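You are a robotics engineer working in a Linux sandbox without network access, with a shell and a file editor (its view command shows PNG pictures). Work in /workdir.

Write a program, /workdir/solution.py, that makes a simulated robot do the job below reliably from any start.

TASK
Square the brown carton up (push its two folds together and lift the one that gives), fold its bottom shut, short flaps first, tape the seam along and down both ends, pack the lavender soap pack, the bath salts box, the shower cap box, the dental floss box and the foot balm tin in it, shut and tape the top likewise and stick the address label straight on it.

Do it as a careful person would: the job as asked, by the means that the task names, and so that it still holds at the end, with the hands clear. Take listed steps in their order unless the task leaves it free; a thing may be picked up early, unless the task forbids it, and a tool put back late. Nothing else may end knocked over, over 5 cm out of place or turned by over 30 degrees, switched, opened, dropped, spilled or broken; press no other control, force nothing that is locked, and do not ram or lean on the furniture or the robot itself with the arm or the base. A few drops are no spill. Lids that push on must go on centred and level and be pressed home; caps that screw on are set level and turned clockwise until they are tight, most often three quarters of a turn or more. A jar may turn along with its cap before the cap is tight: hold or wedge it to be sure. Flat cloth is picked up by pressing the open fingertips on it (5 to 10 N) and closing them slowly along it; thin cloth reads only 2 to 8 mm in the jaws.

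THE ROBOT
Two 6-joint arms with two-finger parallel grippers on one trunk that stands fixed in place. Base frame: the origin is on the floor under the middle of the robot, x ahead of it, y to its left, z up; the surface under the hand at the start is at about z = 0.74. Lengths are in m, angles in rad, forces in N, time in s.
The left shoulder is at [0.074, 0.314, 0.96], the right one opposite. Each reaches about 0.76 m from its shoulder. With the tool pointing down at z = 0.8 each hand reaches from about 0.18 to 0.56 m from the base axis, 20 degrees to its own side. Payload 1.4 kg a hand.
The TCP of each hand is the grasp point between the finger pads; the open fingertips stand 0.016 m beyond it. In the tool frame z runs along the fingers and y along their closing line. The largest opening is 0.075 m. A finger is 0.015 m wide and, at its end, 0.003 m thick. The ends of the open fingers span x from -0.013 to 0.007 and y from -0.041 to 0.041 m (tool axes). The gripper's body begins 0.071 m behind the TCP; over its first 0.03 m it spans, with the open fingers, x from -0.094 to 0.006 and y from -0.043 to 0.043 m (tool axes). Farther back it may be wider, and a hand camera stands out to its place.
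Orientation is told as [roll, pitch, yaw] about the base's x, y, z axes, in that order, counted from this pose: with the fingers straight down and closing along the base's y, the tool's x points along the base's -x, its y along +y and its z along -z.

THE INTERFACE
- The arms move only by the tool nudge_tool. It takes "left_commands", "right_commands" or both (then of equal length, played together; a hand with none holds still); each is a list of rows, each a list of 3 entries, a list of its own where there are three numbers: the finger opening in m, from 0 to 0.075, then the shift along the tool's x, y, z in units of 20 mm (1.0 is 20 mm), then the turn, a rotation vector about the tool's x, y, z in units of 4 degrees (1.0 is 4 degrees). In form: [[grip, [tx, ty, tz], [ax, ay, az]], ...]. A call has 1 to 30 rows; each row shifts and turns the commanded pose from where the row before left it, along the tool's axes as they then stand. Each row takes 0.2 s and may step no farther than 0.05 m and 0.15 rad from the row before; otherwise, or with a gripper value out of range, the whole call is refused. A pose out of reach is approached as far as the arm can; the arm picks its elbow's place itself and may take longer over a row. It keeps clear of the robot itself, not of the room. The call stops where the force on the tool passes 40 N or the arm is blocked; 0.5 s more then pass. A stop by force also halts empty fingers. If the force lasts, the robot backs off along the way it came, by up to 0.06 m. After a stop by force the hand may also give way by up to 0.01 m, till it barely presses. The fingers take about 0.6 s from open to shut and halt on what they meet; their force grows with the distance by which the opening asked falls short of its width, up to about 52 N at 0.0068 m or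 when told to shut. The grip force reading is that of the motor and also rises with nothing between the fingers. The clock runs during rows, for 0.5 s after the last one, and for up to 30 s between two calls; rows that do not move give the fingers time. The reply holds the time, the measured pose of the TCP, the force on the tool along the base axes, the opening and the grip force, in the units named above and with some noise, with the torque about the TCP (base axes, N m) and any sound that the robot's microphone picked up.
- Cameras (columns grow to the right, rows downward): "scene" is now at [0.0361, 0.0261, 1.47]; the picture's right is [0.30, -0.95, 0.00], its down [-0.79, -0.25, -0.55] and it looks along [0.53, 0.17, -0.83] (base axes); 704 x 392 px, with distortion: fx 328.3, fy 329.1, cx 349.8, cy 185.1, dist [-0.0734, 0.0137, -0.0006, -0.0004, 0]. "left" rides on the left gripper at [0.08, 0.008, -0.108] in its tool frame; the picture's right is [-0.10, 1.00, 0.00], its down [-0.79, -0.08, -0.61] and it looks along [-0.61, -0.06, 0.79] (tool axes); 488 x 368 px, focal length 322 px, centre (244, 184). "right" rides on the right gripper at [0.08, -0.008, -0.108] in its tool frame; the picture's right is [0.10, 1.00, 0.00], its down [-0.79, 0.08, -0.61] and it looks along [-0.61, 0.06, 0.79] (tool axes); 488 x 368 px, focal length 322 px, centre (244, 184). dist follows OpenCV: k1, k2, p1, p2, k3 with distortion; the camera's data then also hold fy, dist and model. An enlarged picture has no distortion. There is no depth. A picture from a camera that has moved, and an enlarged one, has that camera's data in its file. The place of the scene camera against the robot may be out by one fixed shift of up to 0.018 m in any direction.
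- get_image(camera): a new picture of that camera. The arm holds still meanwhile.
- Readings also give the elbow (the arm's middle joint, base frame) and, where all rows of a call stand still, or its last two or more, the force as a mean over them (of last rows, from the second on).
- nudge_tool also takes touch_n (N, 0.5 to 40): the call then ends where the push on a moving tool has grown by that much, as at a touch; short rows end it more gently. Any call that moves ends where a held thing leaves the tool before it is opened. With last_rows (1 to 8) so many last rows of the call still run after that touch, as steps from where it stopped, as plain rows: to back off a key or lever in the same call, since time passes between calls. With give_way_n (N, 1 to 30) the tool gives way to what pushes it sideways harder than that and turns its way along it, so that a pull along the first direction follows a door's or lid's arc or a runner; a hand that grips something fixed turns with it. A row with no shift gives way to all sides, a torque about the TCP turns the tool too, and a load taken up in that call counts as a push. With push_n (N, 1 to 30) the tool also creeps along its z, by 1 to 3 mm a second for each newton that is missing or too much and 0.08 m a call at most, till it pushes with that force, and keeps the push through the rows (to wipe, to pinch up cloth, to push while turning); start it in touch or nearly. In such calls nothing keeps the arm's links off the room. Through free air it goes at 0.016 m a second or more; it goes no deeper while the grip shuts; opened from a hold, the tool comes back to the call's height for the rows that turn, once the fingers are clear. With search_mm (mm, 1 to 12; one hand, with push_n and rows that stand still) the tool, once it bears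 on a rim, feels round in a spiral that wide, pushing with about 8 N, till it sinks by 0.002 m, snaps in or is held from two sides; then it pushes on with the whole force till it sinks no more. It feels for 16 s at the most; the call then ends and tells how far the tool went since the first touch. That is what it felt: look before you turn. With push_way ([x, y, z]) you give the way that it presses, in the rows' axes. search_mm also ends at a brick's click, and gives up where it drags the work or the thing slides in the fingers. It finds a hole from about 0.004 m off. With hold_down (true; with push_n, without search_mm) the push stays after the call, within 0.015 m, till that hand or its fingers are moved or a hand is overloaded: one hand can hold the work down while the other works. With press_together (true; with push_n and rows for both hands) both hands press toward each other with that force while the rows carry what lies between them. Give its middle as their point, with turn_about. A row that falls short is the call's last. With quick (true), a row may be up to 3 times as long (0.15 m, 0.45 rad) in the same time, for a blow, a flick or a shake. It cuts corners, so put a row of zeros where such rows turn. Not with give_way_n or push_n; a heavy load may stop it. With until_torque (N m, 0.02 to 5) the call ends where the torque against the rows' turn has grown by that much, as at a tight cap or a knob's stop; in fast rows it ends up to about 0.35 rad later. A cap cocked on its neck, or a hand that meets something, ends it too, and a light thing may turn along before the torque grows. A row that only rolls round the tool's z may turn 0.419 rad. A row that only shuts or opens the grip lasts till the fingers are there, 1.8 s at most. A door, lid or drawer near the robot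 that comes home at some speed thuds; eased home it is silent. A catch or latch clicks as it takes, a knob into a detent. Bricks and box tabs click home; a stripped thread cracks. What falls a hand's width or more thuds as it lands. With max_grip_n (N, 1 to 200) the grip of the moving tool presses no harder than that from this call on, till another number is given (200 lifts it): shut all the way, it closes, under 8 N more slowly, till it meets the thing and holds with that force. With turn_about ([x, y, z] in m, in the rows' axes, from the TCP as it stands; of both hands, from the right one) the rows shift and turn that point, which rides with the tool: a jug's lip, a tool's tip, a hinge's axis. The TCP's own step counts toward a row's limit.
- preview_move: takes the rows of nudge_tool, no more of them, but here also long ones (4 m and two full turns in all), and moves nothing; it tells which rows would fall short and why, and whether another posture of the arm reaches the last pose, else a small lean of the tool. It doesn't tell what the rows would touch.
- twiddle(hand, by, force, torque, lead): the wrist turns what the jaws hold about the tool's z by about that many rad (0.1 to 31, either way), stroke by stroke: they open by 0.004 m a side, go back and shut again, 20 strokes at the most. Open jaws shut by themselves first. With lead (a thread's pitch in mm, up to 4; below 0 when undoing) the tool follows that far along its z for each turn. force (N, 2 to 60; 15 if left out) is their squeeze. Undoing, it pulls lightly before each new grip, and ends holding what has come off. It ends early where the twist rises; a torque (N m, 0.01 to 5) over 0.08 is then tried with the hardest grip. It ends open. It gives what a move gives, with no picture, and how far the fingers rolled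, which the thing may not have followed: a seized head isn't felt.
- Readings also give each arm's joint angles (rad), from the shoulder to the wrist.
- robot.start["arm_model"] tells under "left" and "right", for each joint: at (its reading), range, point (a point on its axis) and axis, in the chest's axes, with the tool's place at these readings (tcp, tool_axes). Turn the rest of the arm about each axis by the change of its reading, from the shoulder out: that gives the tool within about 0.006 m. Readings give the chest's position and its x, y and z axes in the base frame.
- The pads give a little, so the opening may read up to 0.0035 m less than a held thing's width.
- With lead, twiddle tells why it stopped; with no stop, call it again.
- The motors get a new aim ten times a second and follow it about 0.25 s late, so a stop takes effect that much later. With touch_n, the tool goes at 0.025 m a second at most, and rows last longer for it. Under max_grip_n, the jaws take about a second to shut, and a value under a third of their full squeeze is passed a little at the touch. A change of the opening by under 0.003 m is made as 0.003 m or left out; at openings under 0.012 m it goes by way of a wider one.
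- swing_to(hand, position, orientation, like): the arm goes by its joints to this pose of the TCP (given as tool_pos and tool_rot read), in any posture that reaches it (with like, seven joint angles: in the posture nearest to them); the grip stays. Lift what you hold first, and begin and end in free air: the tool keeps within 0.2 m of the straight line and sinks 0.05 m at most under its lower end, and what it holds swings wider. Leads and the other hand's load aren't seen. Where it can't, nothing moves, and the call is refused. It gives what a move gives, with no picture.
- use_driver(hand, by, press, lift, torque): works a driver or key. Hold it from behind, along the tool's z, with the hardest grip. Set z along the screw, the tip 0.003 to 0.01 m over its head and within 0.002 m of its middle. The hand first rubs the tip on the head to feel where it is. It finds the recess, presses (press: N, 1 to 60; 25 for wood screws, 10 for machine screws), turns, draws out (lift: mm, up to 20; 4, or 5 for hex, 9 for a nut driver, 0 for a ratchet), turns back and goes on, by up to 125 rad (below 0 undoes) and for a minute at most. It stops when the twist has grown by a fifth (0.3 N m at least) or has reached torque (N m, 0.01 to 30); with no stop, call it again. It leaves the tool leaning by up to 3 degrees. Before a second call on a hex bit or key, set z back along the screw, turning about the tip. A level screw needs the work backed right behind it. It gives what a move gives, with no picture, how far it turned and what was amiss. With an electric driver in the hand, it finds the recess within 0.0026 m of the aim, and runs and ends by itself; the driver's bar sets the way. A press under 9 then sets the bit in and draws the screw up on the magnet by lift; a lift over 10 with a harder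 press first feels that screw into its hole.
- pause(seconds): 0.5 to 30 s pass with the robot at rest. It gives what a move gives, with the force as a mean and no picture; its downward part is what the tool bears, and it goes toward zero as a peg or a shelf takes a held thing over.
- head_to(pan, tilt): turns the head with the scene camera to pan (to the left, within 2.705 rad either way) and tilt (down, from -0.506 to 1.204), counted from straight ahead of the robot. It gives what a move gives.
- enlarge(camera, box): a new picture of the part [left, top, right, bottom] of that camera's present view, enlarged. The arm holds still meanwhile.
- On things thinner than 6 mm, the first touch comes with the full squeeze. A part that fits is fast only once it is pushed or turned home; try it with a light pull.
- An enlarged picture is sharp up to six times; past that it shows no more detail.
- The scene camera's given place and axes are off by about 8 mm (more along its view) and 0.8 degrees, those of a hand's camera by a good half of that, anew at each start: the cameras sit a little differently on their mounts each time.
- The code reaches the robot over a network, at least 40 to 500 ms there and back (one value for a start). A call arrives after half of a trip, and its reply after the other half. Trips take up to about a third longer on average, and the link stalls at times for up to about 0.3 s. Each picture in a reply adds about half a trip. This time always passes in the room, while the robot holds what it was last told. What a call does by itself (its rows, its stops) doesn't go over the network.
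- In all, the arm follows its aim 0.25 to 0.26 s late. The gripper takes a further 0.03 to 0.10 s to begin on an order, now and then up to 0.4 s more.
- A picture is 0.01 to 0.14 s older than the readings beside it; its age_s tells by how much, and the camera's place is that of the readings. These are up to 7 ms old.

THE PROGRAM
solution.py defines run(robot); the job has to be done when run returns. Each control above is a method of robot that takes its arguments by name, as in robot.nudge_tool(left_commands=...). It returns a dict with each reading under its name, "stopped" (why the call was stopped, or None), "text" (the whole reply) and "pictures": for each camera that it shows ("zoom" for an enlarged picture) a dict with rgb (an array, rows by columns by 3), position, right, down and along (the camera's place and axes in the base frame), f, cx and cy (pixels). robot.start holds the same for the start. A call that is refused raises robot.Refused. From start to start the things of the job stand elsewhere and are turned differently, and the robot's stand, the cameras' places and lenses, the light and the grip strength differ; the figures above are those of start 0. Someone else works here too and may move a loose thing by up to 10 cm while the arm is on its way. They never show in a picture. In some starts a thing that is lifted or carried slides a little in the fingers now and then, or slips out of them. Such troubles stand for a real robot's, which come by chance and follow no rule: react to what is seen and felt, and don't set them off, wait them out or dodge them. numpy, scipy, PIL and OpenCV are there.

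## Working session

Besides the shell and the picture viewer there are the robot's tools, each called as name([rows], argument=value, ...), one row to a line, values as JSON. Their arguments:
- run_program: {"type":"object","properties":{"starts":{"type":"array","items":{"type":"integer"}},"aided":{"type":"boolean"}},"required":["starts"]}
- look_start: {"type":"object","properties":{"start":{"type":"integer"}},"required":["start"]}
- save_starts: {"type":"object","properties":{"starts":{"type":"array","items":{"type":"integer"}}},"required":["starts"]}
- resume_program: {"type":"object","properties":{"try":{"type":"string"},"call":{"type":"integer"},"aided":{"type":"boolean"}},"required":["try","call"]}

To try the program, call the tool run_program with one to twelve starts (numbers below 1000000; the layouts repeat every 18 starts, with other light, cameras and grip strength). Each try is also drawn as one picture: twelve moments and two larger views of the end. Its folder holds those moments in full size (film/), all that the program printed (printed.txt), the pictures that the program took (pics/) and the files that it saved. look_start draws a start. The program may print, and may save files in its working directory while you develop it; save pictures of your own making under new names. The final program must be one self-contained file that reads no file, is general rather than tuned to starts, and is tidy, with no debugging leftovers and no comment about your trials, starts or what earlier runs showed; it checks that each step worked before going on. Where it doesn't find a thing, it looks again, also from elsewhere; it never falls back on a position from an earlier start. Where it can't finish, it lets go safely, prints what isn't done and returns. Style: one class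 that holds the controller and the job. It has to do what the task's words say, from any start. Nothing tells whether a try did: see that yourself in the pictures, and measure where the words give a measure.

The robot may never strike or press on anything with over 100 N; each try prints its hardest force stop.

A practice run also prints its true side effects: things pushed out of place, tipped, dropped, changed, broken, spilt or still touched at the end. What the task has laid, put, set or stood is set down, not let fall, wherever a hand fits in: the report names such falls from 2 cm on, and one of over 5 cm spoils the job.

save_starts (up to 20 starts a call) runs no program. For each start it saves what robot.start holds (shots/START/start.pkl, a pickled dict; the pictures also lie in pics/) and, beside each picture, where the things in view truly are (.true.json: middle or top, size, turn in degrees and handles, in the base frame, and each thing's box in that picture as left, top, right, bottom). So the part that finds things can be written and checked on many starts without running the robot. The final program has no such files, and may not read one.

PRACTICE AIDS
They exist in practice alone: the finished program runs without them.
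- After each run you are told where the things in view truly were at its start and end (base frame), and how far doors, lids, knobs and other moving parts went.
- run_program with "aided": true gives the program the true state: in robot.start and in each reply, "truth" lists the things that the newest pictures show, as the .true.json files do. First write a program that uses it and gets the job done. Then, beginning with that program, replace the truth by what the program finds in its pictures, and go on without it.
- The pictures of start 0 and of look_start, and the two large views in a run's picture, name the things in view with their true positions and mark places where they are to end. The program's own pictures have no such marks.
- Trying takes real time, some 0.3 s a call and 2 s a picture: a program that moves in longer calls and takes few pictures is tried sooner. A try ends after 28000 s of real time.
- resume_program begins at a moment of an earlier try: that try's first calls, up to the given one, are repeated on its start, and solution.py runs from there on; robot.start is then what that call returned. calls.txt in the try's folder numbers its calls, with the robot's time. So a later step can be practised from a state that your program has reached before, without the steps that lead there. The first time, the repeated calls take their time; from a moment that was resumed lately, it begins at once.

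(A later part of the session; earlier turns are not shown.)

View /workdir/v/a.png

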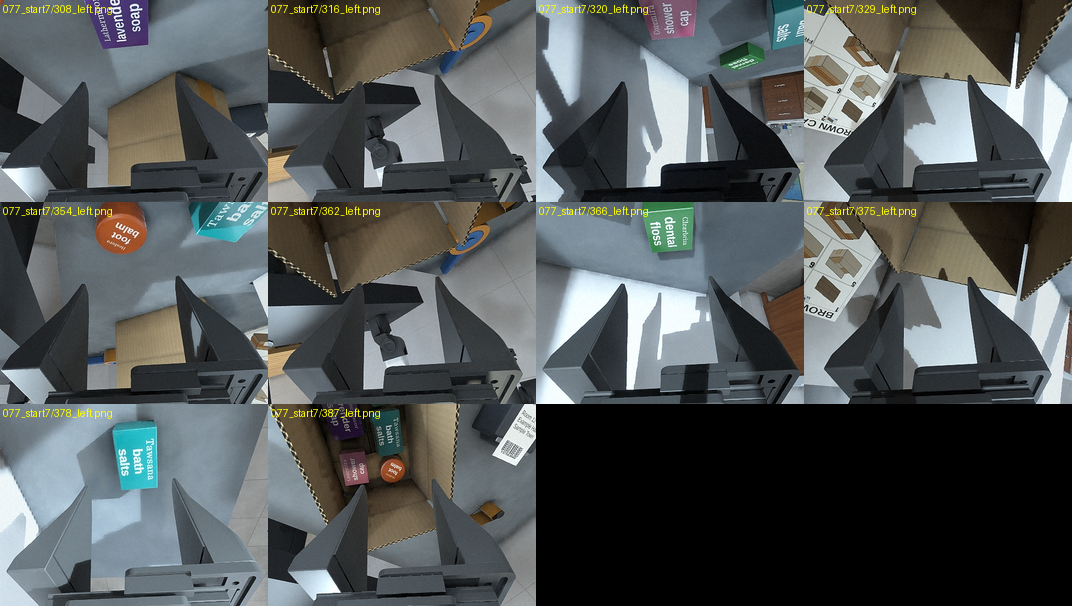

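```bash
cd /workdir && wc -l src/*.py && cat src/a_head.py
```

```text
  490 src/a_head.py
  248 src/b_motion.py
  172 src/c_vision.py
  162 src/d_square.py
   97 src/e_fold.py
  200 src/e_move.py
  141 src/f_tape.py
   68 src/g_pack.py
   62 src/x_dev.py
 1640 total
import cv2
import numpy as np
from scipy.optimize import least_squares
from scipy.spatial.transform import Rotation

X, Y, Z = np.eye(3)
DEG = np.pi / 180
TABLE = 0.74
SIDE = {'left': 1, 'right': -1}
HANDS = tuple(SIDE)
OTHER = {'left': 'right', 'right': 'left'}
DOWN = np.diag([-1.0, 1.0, -1.0])

# Arm: link lengths, joint ranges, joint stiffness and the lead that overcomes each joint's friction.
UPPER_ARM, FOREARM, FOREARM_BEND = 0.264, np.hypot(0.245, 0.06), np.arctan2(0.06, 0.245)
WRIST_DROP, WRIST_TO_TCP = 0.074, np.array([0.044, 0.0, 0.1663])
Q_MIN = np.array([-2.583, -1.536, 0.035, -1.536, 0.035, -2.059])
Q_MAX = np.array([3.019, 2.059, 3.054, 1.536, 3.107, 2.059])
STIFFNESS = np.array([80.0, 80.0, 80.0, 10.0, 10.0, 10.0])
FRICTION_LEAD = np.array([0.005, 0.012, 0.009, 0.010, 0.007, 0.006])
TIP, OPEN = 0.016, 0.075

# Balls (x, y, z, radius) that fill the palm and one finger, in tool axes.
PALM = np.array([(-.044, 0, -.135, .033), (-.044, 0, -.105, .033), (-.075, 0, -.092, .02),
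                 (.08, 0, -.114, .02), (.048, 0, -.116, .012), (.02, 0, -.116, .014)]
                + [(x, y, -.072, .015) for x in (-.009, -.032, -.056, -.079) for y in (-.029, .029)])
FINGER = np.array([(x, .011, -.054, .013) for x in (-.009, -.032, -.056, -.079)]
                  + [(-.007, .008, -.033, .01), (-.026, .008, -.033, .01), (-.045, .007, -.033, .009),
                     (-.005, .003, -.014, .007), (-.018, .003, -.014, .007), (-.031, .003, -.016, .007),
                     (-.003, .002, 0, .005), (-.015, .002, 0, .005), (-.003, .001, .012, .004)])
FINGERTIPS = np.r_[35:41, 48:54]


class Trouble(Exception):
    """A step of the job did not work."""


# Geometry. Nearly all of it also works on arrays of points, angles and poses.

def vec(*values):
    return np.stack(np.broadcast_arrays(*values), -1).astype(float)


def unit(v):
    return np.asarray(v, float) / np.linalg.norm(v, axis=-1, keepdims=True)


def from_rotvec(w):
    return Rotation.from_rotvec(np.reshape(w, (-1, 3))).as_matrix().reshape(np.shape(w) + (3,))


def rotvec(R):
    return Rotation.from_matrix(R.reshape(-1, 3, 3)).as_rotvec().reshape(R.shape[:-1])


def wrap(angle, period=360):
    return (angle + period / 2) % period - period / 2


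def pose(p=(0, 0, 0), R=np.eye(3)):
    T = np.zeros(np.broadcast_shapes(np.shape(p)[:-1], R.shape[:-2]) + (4, 4))
    T[..., :3, :3], T[..., :3, 3], T[..., 3, 3] = R, p, 1
    return T


def moved(x, y, z):
    return pose(vec(x, y, z))


def spun(axis, degrees):
    return pose(R=from_rotvec(np.multiply.outer(degrees, axis) * DEG))


def flat_pose(x, y, yaw, z=TABLE):
    return moved(x, y, z) @ spun(Z, yaw)


def place(T):
    return T[..., :3, 3]


def yaw_of(T):
    return np.arctan2(T[..., 1, 0], T[..., 0, 0]) / DEG


def inv(T):
    return np.linalg.inv(T)


def apply(T, points):
    points = np.asarray(points, float)
    return points @ np.swapaxes(T[..., :3, :3], -1, -2) + (place(T) if points.ndim == 1 else place(T)[..., None, :])


def raised(T, height):
    return moved(0, 0, height) @ T


def leaning(azimuth, tilt, spin=0):
    """A tool pose with the fingertips at the origin, leaning from straight down toward an azimuth."""
    return spun(Z, azimuth) @ spun(-Y, tilt) @ pose(R=DOWN) @ spun(-Z, spin) @ moved(0, 0, -TIP)


def between(start, end, share):
    share = np.asarray(share, float)[..., None]
    w = rotvec((inv(start) @ end)[..., :3, :3])
    return pose(place(start) + share * (place(end) - place(start)), start[..., :3, :3] @ from_rotvec(share * w))


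def line(start, end, step=0.02, turn_step=0.1):
    """Poses along the straight way from start to end, without start."""
    change = inv(start) @ end
    count = np.ceil(max(np.linalg.norm(place(change)) / step, np.linalg.norm(rotvec(change[:3, :3])) / turn_step, 1))
    return between(start, end, np.arange(1, count + 1) / count)


def joined(*ways):
    """One way (..., poses, 4, 4) out of several, one after the other."""
    ways = [way[None] if way.ndim == 2 else way for way in ways]
    front = np.broadcast_shapes(*(way.shape[:-3] for way in ways))
    return np.concatenate([np.broadcast_to(way, front + way.shape[-3:]) for way in ways], -3)


def chain(hand, q):
    """Points on the joint axes, the axes, the TCP and the tool axes for joint angles (..., 6)."""
    side, q = SIDE[hand], np.asarray(q, float)
    q0, q1, q2, q3, q4, q5 = (q[..., i, None] for i in range(6))
    out = np.cos(q0) * X - side * np.sin(q0) * Y
    across = np.cross(Z, out)

    def risen(angle):
        return np.sin(angle) * out + np.cos(angle) * Z

    base = vec(0.06, 0.3 * side, 0.96) + 0 * out
    shoulder = base + 0.02 * out
    elbow = shoulder + UPPER_ARM * risen(q1)
    knuckle = elbow + FOREARM * risen(q1 + q2 - FOREARM_BEND)
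    up, ahead = risen(q1 + q2 + q3 - np.pi), risen(q1 + q2 + q3 - np.pi / 2)
    wrist = knuckle - WRIST_DROP * up
    yaw, roll = side * (q4 - np.pi / 2), side * q5
    back = np.cos(yaw) * up - np.sin(yaw) * across
    beside = np.cos(yaw) * across + np.sin(yaw) * up
    R = np.stack([-np.cos(roll) * ahead - np.sin(roll) * beside,
                  np.cos(roll) * beside - np.sin(roll) * ahead, -back], -1)
    points = np.stack([base, shoulder, elbow, knuckle, wrist, wrist], -2)
    axes = np.stack([-side * Z + 0 * out, across, across, across, side * ahead, side * back], -2)
    return points, axes, wrist + R @ WRIST_TO_TCP, R


def forward(hand, q):
    return pose(*chain(hand, q)[2:])


def inverse(hand, T):
    """Joint angles for tool poses (..., 4, 4) and their least margin to a limit (below 0: out of reach)."""
    side, R = SIDE[hand], T[..., :3, :3]
    d = T[..., :3, 3] - R @ WRIST_TO_TCP - vec(0.06, 0.3 * side, 0.96)
    azimuth = np.arctan2(d[..., 1], d[..., 0])
    out = np.cos(azimuth)[..., None] * X + np.sin(azimuth)[..., None] * Y
    across = np.cross(Z, out)
    back = -R[..., 2]
    pitch = np.arctan2((back * out).sum(-1), back[..., 2])
    yaw = -np.arcsin(np.clip((back * across).sum(-1), -1, 1))
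    roll = np.arctan2(-(R[..., 0] * across).sum(-1), (R[..., 1] * across).sum(-1))
    r = np.hypot(d[..., 0], d[..., 1]) - 0.02 + WRIST_DROP * np.sin(pitch)
    z = d[..., 2] + WRIST_DROP * np.cos(pitch)
    cosine = (r * r + z * z - UPPER_ARM ** 2 - FOREARM ** 2) / (2 * UPPER_ARM * FOREARM)
    bend = np.arccos(np.clip(cosine, -1, 1))
    q1 = np.arctan2(r, z) - np.arctan2(FOREARM * np.sin(bend), UPPER_ARM + FOREARM * np.cos(bend))
    q2 = bend + FOREARM_BEND
    wrist = wrap(pitch - q1 - q2 + np.pi, 2 * np.pi)
    q = np.stack([-side * azimuth, q1, q2, wrist, np.pi / 2 + side * yaw, side * roll], -1)
    margin = np.minimum(np.minimum(q - Q_MIN, Q_MAX - q).min(-1), bend - 0.25)
    return q, margin - np.maximum(np.abs(cosine) - 1, 0)


def bend_for(hand, q, push):
    """How far the joints give under a push: a force, then its place on the tool, then a moment."""
    if push is None:
        return 0
    points, axes, tcp, R = chain(hand, q)
    size = push.shape[-1]
    at = tcp + (R @ (Z * TIP if size == 3 else push[..., 3:6])[..., None])[..., 0]
    torques = (np.cross(axes, at[..., None, :] - points) * push[..., None, :3]).sum(-1)
    return (torques + ((axes * push[..., None, 6:]).sum(-1) if size == 9 else 0)) / STIFFNESS


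def arm_balls(hand, q, opening, extra=None):
    """Centres (..., n, 3) and radii of the balls that fill an arm and what it holds."""
    points, axes, tcp, R = chain(hand, q)
    shoulder, elbow, knuckle, wrist = (points[..., i, :] for i in range(1, 5))
    along = unit(knuckle - elbow)
    above = np.cos(FOREARM_BEND) * np.cross(along, axes[..., 2, :]) + np.sin(FOREARM_BEND) * along
    root, ahead = elbow + 0.06 * above, axes[..., 4, :] * SIDE[hand]
    balls = [(shoulder + (elbow - shoulder) * t, .045) for t in (.3, .55, .8, 1)]
    balls += [(root + (knuckle - root) * t, r)
              for t, r in ((.1, .048), (.3, .043), (.5, .04), (.7, .037), (.85, .037), (1, .042))]
    balls += [(wrist + .062 * ahead, .042), (wrist + .05 * ahead + .04 * unit(knuckle - wrist), .04),
              (wrist, .036), (wrist + .03 * ahead, .036)]
    finger = FINGER + vec(0, opening / 2, 0, 0)
    local = np.vstack([PALM, finger, finger * vec(1, -1, 1, 1)] + ([] if extra is None else [extra]))
    centres = tcp[..., None, :] + local[:, :3] @ np.swapaxes(R, -1, -2)
    return (np.concatenate([np.stack([c for c, _ in balls], -2), centres], -2),
            np.r_[[r for _, r in balls], local[:, 3]])


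def ball_gap(centres, radii, others, sizes):
    a, b = centres.astype(np.float32), np.swapaxes(others, -1, -2).astype(np.float32)
    gaps = a @ (-2 * b)
    gaps += np.einsum('...i,...i', a, a)[..., None]
    gaps += np.einsum('...ij,...ij->...j', b, b)[..., None, :] + 1e-6
    np.sqrt(gaps, out=gaps)
    gaps -= (radii[:, None] + sizes).astype(np.float32)
    return gaps.reshape(gaps.shape[:-2] + (-1,)).min(-1)


def block(low, high, T=np.eye(4)):
    """An obstacle: the pose of its middle and its half sizes."""
    low, high = vec(*low), vec(*high)
    return T @ pose((low + high) / 2), (high - low) / 2


def block_distance(obstacle, points):
    T, half = (np.asarray(part, np.float32) for part in obstacle)
    turn = np.swapaxes(T[..., :3, :3], -1, -2)
    local = turn @ np.swapaxes(np.asarray(points, np.float32), -1, -2) - turn @ T[..., :3, 3:]
    x, y, z = (np.abs(local[..., i, :]) - half[i] for i in range(3))
    outside = np.sqrt(np.maximum(x, 0) ** 2 + np.maximum(y, 0) ** 2 + np.maximum(z, 0) ** 2)
    return outside + np.minimum(np.maximum(np.maximum(x, y), z), 0)


CORNERS = np.array([(x, y, z) for x in (-1, 1) for y in (-1, 1) for z in (-1, 1)], float)

# Carton: inner length and width, card thickness, and for long and short flaps the hinge's distance from the middle.
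# Its frame lies in its middle: x along the long walls, z toward the end that is worked on.
# The shear is the angle between the front wall and the left one: 2 degrees when flat, 90 when square.
LENGTH, WIDTH, CARD, FLAP = 0.22, 0.15, 0.0035, 0.076
HINGE, SLOT, FLAT = (0.0503, 0.0461), 0.003, 2.0
OVERBEND = 135.0
TOUCH, FOLD_FORCE, FOLD_OPENING, GRIP_DEPTH = 0.057, 3.7, 0.062, 0.027
FOLDING_RANGES = [(52, 65), (12, 32)] * 2
FRONT, RIGHT, BACK, LEFT = range(4)
UPPER, LOWER = range(2)


def wall_frame(shear, wall):
    """The middle of a wall's inner face: x along the wall, y inward."""
    if wall % 2:
        return spun(Z, 90 * wall - 90) @ moved(LENGTH / 2, 0, 0) @ spun(Z, shear)
    return spun(Z, 90 * wall) @ pose(-WIDTH / 2 * vec(np.cos(shear * DEG), np.sin(shear * DEG), 0))


def flap_frame(shear, wall, angle, end=UPPER):
    """The middle of a flap's hinge: x along it, z toward the flap's edge. The angle counts inward."""
    return wall_frame(shear, wall) @ spun(Y, 180 * end) @ moved(0, -CARD / 2, HINGE[wall % 2]) @ spun(-X, angle)


def carton_panels(shear, flaps=np.zeros((2, 4))):
    """The four walls, the upper flaps and the lower flaps as blocks."""
    halves = [LENGTH / 2, WIDTH / 2] * 2
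    walls = [block((-half - 0.001, -CARD, -HINGE[i % 2]), (half + 0.001, 0, HINGE[i % 2]), wall_frame(shear, i))
             for i, half in enumerate(halves)]
    return walls + [block((SLOT - half, -CARD / 2, 0), (half - SLOT, CARD / 2, FLAP),
                          flap_frame(shear, i, flaps[end][i], end))
                    for end in (UPPER, LOWER) for i, half in enumerate(halves)]


def standing(x, y, yaw, tilt=90.0, lift=0.0):
    """The carton's frame when it stands on its lower flaps, or, while flat, leans at a tilt from the table."""
    height = (HINGE[0] + FLAP) * np.sin(tilt * DEG) + (CARD + WIDTH / 2 * np.sin(FLAT * DEG)) * np.cos(tilt * DEG)
    return flat_pose(x, y, yaw, TABLE + height + lift) @ spun(X, 90 - tilt)


def lying(x, y, yaw):
    return standing(x, y, yaw, 0.0)


def carton_points(carton, shear):
    """Points spread over the walls and the straight flaps."""
    grid = vec(np.linspace(-0.5, 0.25, 4)[:, None], 0, vec(-0.126, -0.05, 0.05, 0.126)).reshape(-1, 3)
    return np.concatenate([apply(carton @ wall_frame(shear, wall), grid * ((LENGTH, WIDTH)[wall % 2], 0, 1))
                           for wall in range(4)], -2)


def corners_of(blocks):
    return np.concatenate([apply(T, CORNERS * half) for T, half in blocks], -2)


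def rim_of(T, half):
    """Points on the edges of a block."""
    steps = np.linspace(-1, 1, 5)
    grid = vec(steps[:, None, None], steps[:, None], steps).reshape(-1, 3)
    return apply(T, grid[(np.abs(grid) == 1).sum(1) > 1] * half)


def seam_of(carton):
    """The middle of the upper seam: x along it, toward the end that lies away from the robot and to its right."""
    return carton @ moved(0, 0, HINGE[0] + CARD / 2) @ spun(Z, 180 * (carton[..., 0, 0] < carton[..., 1, 0]))


def folder(carton, hand, angle, first_tilt, last_tilt, gap=0.0):
    """The short flap on a hand's side at an angle, and the tool with both fingertips on its back."""
    hinge = carton @ spun(Z, 180 * (carton[..., 1, 0] * SIDE[hand] < 0)) @ flap_frame(90.0, RIGHT, 0.0)
    tilt = first_tilt + (last_tilt - first_tilt) * np.clip((angle - 85) / 60, 0, 1)
    point = place(spun(-X, angle) @ moved(0, -0.008 - gap, TOUCH))
    return hinge @ spun(-X, angle), hinge @ pose(point) @ leaning(90, tilt) @ moved(0.003, 0, 0.006)


def glide(keys, counts):
    """Values that go straight from each key (a list of numbers) to the next, in so many steps."""
    keys = [vec(*key) for key in keys]
    keys = [key[None] if key.ndim == 1 else key for key in keys]
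    keys = np.broadcast_arrays(*keys)
    parts = [a + (b - a) * np.arange(1, n + 1)[:, None] / n for a, b, n in zip(keys, keys[1:], counts) if n]
    return np.moveaxis(np.concatenate(parts, -2), -1, 0)


def flap_grip(along, depth, side, skew):
    """The tool in a flap's frame, with the fingertips so deep over its edge. side's sign puts the camera."""
    return moved(along, 0, FLAP - depth) @ leaning(90 + 90 * np.sign(side), skew)


def placed(T, blocks):
    return [(T @ B, half) for B, half in blocks]


# Tape gun, lying on its side: x along the handle toward the head, z up from the table.
ROLL, ROLL_RADIUS = vec(0.036, 0.008, 0.031), 0.054
ROLLER, ROLLER_RADIUS = vec(0.1415, -0.0505, 0.031), 0.012
HANDLE_Y, HANDLE_WIDTH = -0.0178, 0.022
GUN_BLOCKS = [block((-.1535, -.029, 0), (-.03, -.007, .047)), block((-.018, -.046, 0), (.09, .062, .058)),
              block((.09, -.0625, 0), (.1535, -.015, .058))]
GUN_BALLS = np.array([(x, HANDLE_Y, .029, .02) for x in (-.138, -.11, -.08, -.05)]
                     + [(.036 + .04 * np.cos(a), .008 + .04 * np.sin(a), z, .018)
                        for a in np.arange(10) * np.pi / 5 for z in (.014, .044)]
                     + [(x, y, z, .014) for x, y in ((.1415, -.0505), (.11, -.036)) for z in (.012, .031, .048)])
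# The hand takes the gun one way to move it on the table, and the other way round to tape with it.
CARRYING = moved(-0.062, HANDLE_Y, 0.007) @ leaning(0, 20)
TAPING = moved(-0.036, HANDLE_Y, 0.007) @ leaning(0, 15, 180)

# The roller's distance from the carton's middle on an end wall, the tape's length down it, the pitch that cuts.
ROLLED, TAIL, LAST_TAIL, CUTTING = LENGTH / 2 + CARD + ROLLER_RADIUS, 0.05, 0.057, 66.0
# Pitches of the gun and the place where the left hand changes its hold; then the left hand's two holds.
TAPING_RANGES = [(85, 105), (60, 100), (-0.04, 0.05), (25, 90), (15, 38), (15, 38),
                 (-0.08, -0.04), (0, 50), (-0.085, 0.085), (-0.055, 0.055), (-180, 180), (0, 55), (-180, 180)]
HOLD_DOWN = 17.0
# Where a lower long flap is gripped at its end; the ranges of a grip on a free edge and of the tipped carton's place.
CORNER_GRIP = 0.089
TIPPING_RANGES = [(-0.08, 0.08), (-1, 1), (-65, 65), (0.3, 0.55), (-0.28, 0.15), (-120, 120)]


def gun_balls(grasp):
    return np.column_stack([apply(inv(grasp), GUN_BALLS[:, :3]), GUN_BALLS[:, 3]])


def roller_push(seam, along, upward):
    force = np.multiply(seam[..., :3, 0], along[..., None]) + upward[..., None] * Z
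    return np.concatenate(np.broadcast_arrays(force, apply(inv(TAPING), ROLLER)), -1)


def gun_at(seam, x, z, pitch):
    """The gun with its roller's axis at x, z in the seam's plane and its head pitched down."""
    return seam @ moved(x, 0, z) @ spun(Y, pitch) @ spun(X, 90) @ pose(-ROLLER)


# The goods with their sizes, and the two rows in which they are packed: each thing's place along the carton.
GOODS = {'lavender soap pack': vec(0.075, 0.05, 0.028), 'shower cap box': vec(0.062, 0.045, 0.022),
         'foot balm tin': vec(0.051, 0.051, 0.025), 'dental floss box': vec(0.05, 0.045, 0.02),
         'bath salts box': vec(0.07, 0.045, 0.038)}
ROWS = [{'lavender soap pack': 0.047, 'shower cap box': -0.05},
        {'foot balm tin': 0.072, 'dental floss box': -0.072, 'bath salts box': 0.0}]
ROW = 0.034
# Place and tilt of the grasp; turn, lean and pitch of the thing as it is set down; where the way into the carton begins.
PACKING_RANGES = [(-0.6, 0.6), (-20, 42), (-8, 8), (0, 18), (-10, 10), (-0.07, 0.07), (-0.05, 0.02), (-35, 5), (-1, 1)]
GOODS_GRIP = 12


def box_of(size):
    return block(size * (-0.5, -0.5, 0), size * (0.5, 0.5, 1))


def floor_of(carton):
    """The middle of the upright carton's floor: x along it, y away from the left shoulder."""
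    away = ((place(carton) - vec(0.06, 0.3, 0)) * carton[..., :3, 1]).sum(-1)
    return carton @ moved(0, 0, CARD / 2 - HINGE[1]) @ spun(Z, 180 * (away < 0))


def goods_grasp(size, along, tilt):
    return moved(along * (size[0] - 0.05), 0, size[2] - 0.014) @ leaning(0, tilt) @ moved(0.002, 0, 0)


def way_in(carton, size, spot, shares, spin, lean, pitch, start_x, start_y, start_lean, flip):
    """The poses of one of the goods on its way from above the flaps (share 1) to its place (share 0)."""
    turn = spun(Z, spin) @ spun(X, lean + start_lean * shares) @ spun(Y, pitch) @ spun(Z, 180 * (flip > 0))
    lift = (np.abs(turn[..., 2, :2]) * size[:2] / 2).sum(-1) + 0.185 * shares
    return floor_of(carton) @ moved(spot + start_x * shares, ROW + start_y * shares, lift) @ turn


def camera_pose(picture):
    axes = Rotation.from_matrix(np.column_stack([picture[k] for k in ('right', 'down', 'along')])).as_matrix()
    return pose(picture['position'], axes)


def project(picture, points):
    """Pixels (0 is the middle of the first one) of points in the base frame."""
    p = apply(inv(picture['pose']), points)
    x, y = (p[..., i] / np.maximum(p[..., 2], 0.01) for i in (0, 1))
    return np.stack([picture['cx'] + picture['f'] * x, picture['cy'] + picture['f'] * y], -1) - 0.5


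def rays(picture, pixels):
    d = (np.asarray(pixels, float) + 0.5 - (picture['cx'], picture['cy'])) / picture['f']
    return unit(np.concatenate([d, np.ones_like(d[..., :1])], -1) @ picture['pose'][:3, :3].T)


def on_level(picture, pixels, z):
    d, eye = rays(picture, pixels), picture['pose'][:3, 3]
    return eye + d * (z - eye[2]) / d[..., 2:]


def sample(image, pixels):
    pixels = np.asarray(pixels, np.float32)
    return cv2.remap(image, pixels[..., 0], pixels[..., 1], cv2.INTER_LINEAR, borderMode=cv2.BORDER_CONSTANT)


def silhouette(picture, blocks, scale=1):
    mask = np.zeros(np.array(picture['rgb'].shape[:2]) * scale, np.uint8)
    for T, half in blocks:
        corners = (project(picture, apply(T, CORNERS * half)) + 0.5) * scale - 0.5
        cv2.fillConvexPoly(mask, cv2.convexHull(np.clip(corners * 8, -1e6, 1e6).astype(np.int32)), 255, shift=3)
    return mask


def outline(picture, blocks, spacing=0.008):
    """Points on the outline of some blocks: the block's number, the point in it, and the outward way in the picture."""
    numbers, points, normals, pixels = [], [], [], []
    for number, (T, half) in enumerate(blocks):
        eye = apply(inv(T), picture['pose'][:3, 3])
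        for axis in np.flatnonzero(half > 0.005):
            b, c = (axis + 1) % 3, (axis + 2) % 3
            for sb, sc in ((1, 1), (1, -1), (-1, 1), (-1, -1)):
                if (sb * eye[b] > half[b]) == (sc * eye[c] > half[c]):
                    continue
                local = np.zeros((int(2 * half[axis] / spacing) + 1, 3))
                local[:, axis] = np.linspace(0.003 - half[axis], half[axis] - 0.003, len(local))
                local[:, b], local[:, c] = sb * half[b], sc * half[c]
                at = project(picture, apply(T, local))
                way = unit(at[-1] - at[0] + 1e-9)
                normal = vec(way[1], -way[0])
                normal *= np.sign(normal @ (at.mean(0) - project(picture, T[:3, 3])))
                numbers += [number] * len(local)
                points += list(local)
                normals += [normal] * len(local)
                pixels += list(at)
    numbers, points, normals, pixels = map(np.array, (numbers, points, normals, pixels))
    beyond = pixels[:, None] + normals[:, None] * vec(1.0, 2.5, 4.5)[:, None]
    keep = sample(silhouette(picture, blocks, 2), beyond * 2 + 0.5).max(1) < 128
    return numbers[keep], points[keep], normals[keep], pixels[keep]


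def card_map(rgb):
    """How much each pixel looks like brown card, from 0 to 1."""
    r, g, b = np.moveaxis(cv2.GaussianBlur(rgb, (0, 0), 0.6), -1, 0)
    total = r + g + b + 6
    warmth = (r - b) / total
    hue = (g - b) / np.maximum(r - b, 1)
    return (np.clip((warmth - 0.05) / 0.07, 0, 1) * np.clip((0.36 - warmth) / 0.05, 0, 1)
            * np.clip((0.33 - np.abs(hue - 0.55)) / 0.1, 0, 1)).astype(np.float32)


def find_edges(picture, pixels, normals, reach):
    """Looks along the normals for the place where card ends. Gives the offsets and which of them count."""
    along = np.arange(-reach - 4, reach + 4.01, 0.5)
    sideways = normals[:, ::-1] * (1, -1)
    grid = pixels[:, None] + normals[:, None] * along[:, None]
    card = sum(sample(picture['card'], grid + k * sideways[:, None]) for k in (-1.5, 0, 1.5)) / 3
    clear = sample(picture['clear'], grid)
    total, hidden = np.cumsum(card, 1), np.cumsum(clear < 0.99, 1)
    score = (2 * total[:, 8:-8] - total[:, :-16] - total[:, 16:]) / 8
    score *= hidden[:, 16:] == hidden[:, :-16]
    best = (score - 0.3 * np.abs(along[8:-8]) / (reach + 2)).argmax(1)
    rows = np.arange(len(best))
    offset = along[8:-8][best] + 0.25
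    near = pixels[:, None] + normals[:, None] * (offset[:, None] + np.arange(-3, 3.01, 0.5))[..., None]
    warm = sum(sample(picture['warm'], near + k * sideways[:, None]) for k in (-1.5, 0, 1.5))
    drop = np.maximum(warm[:, :-1] - warm[:, 1:], 0) ** 2
    offset += drop @ np.arange(-2.75, 3, 0.5) / (drop.sum(1) + 1e-6)
    return offset, score[rows, best] > 0.5
```

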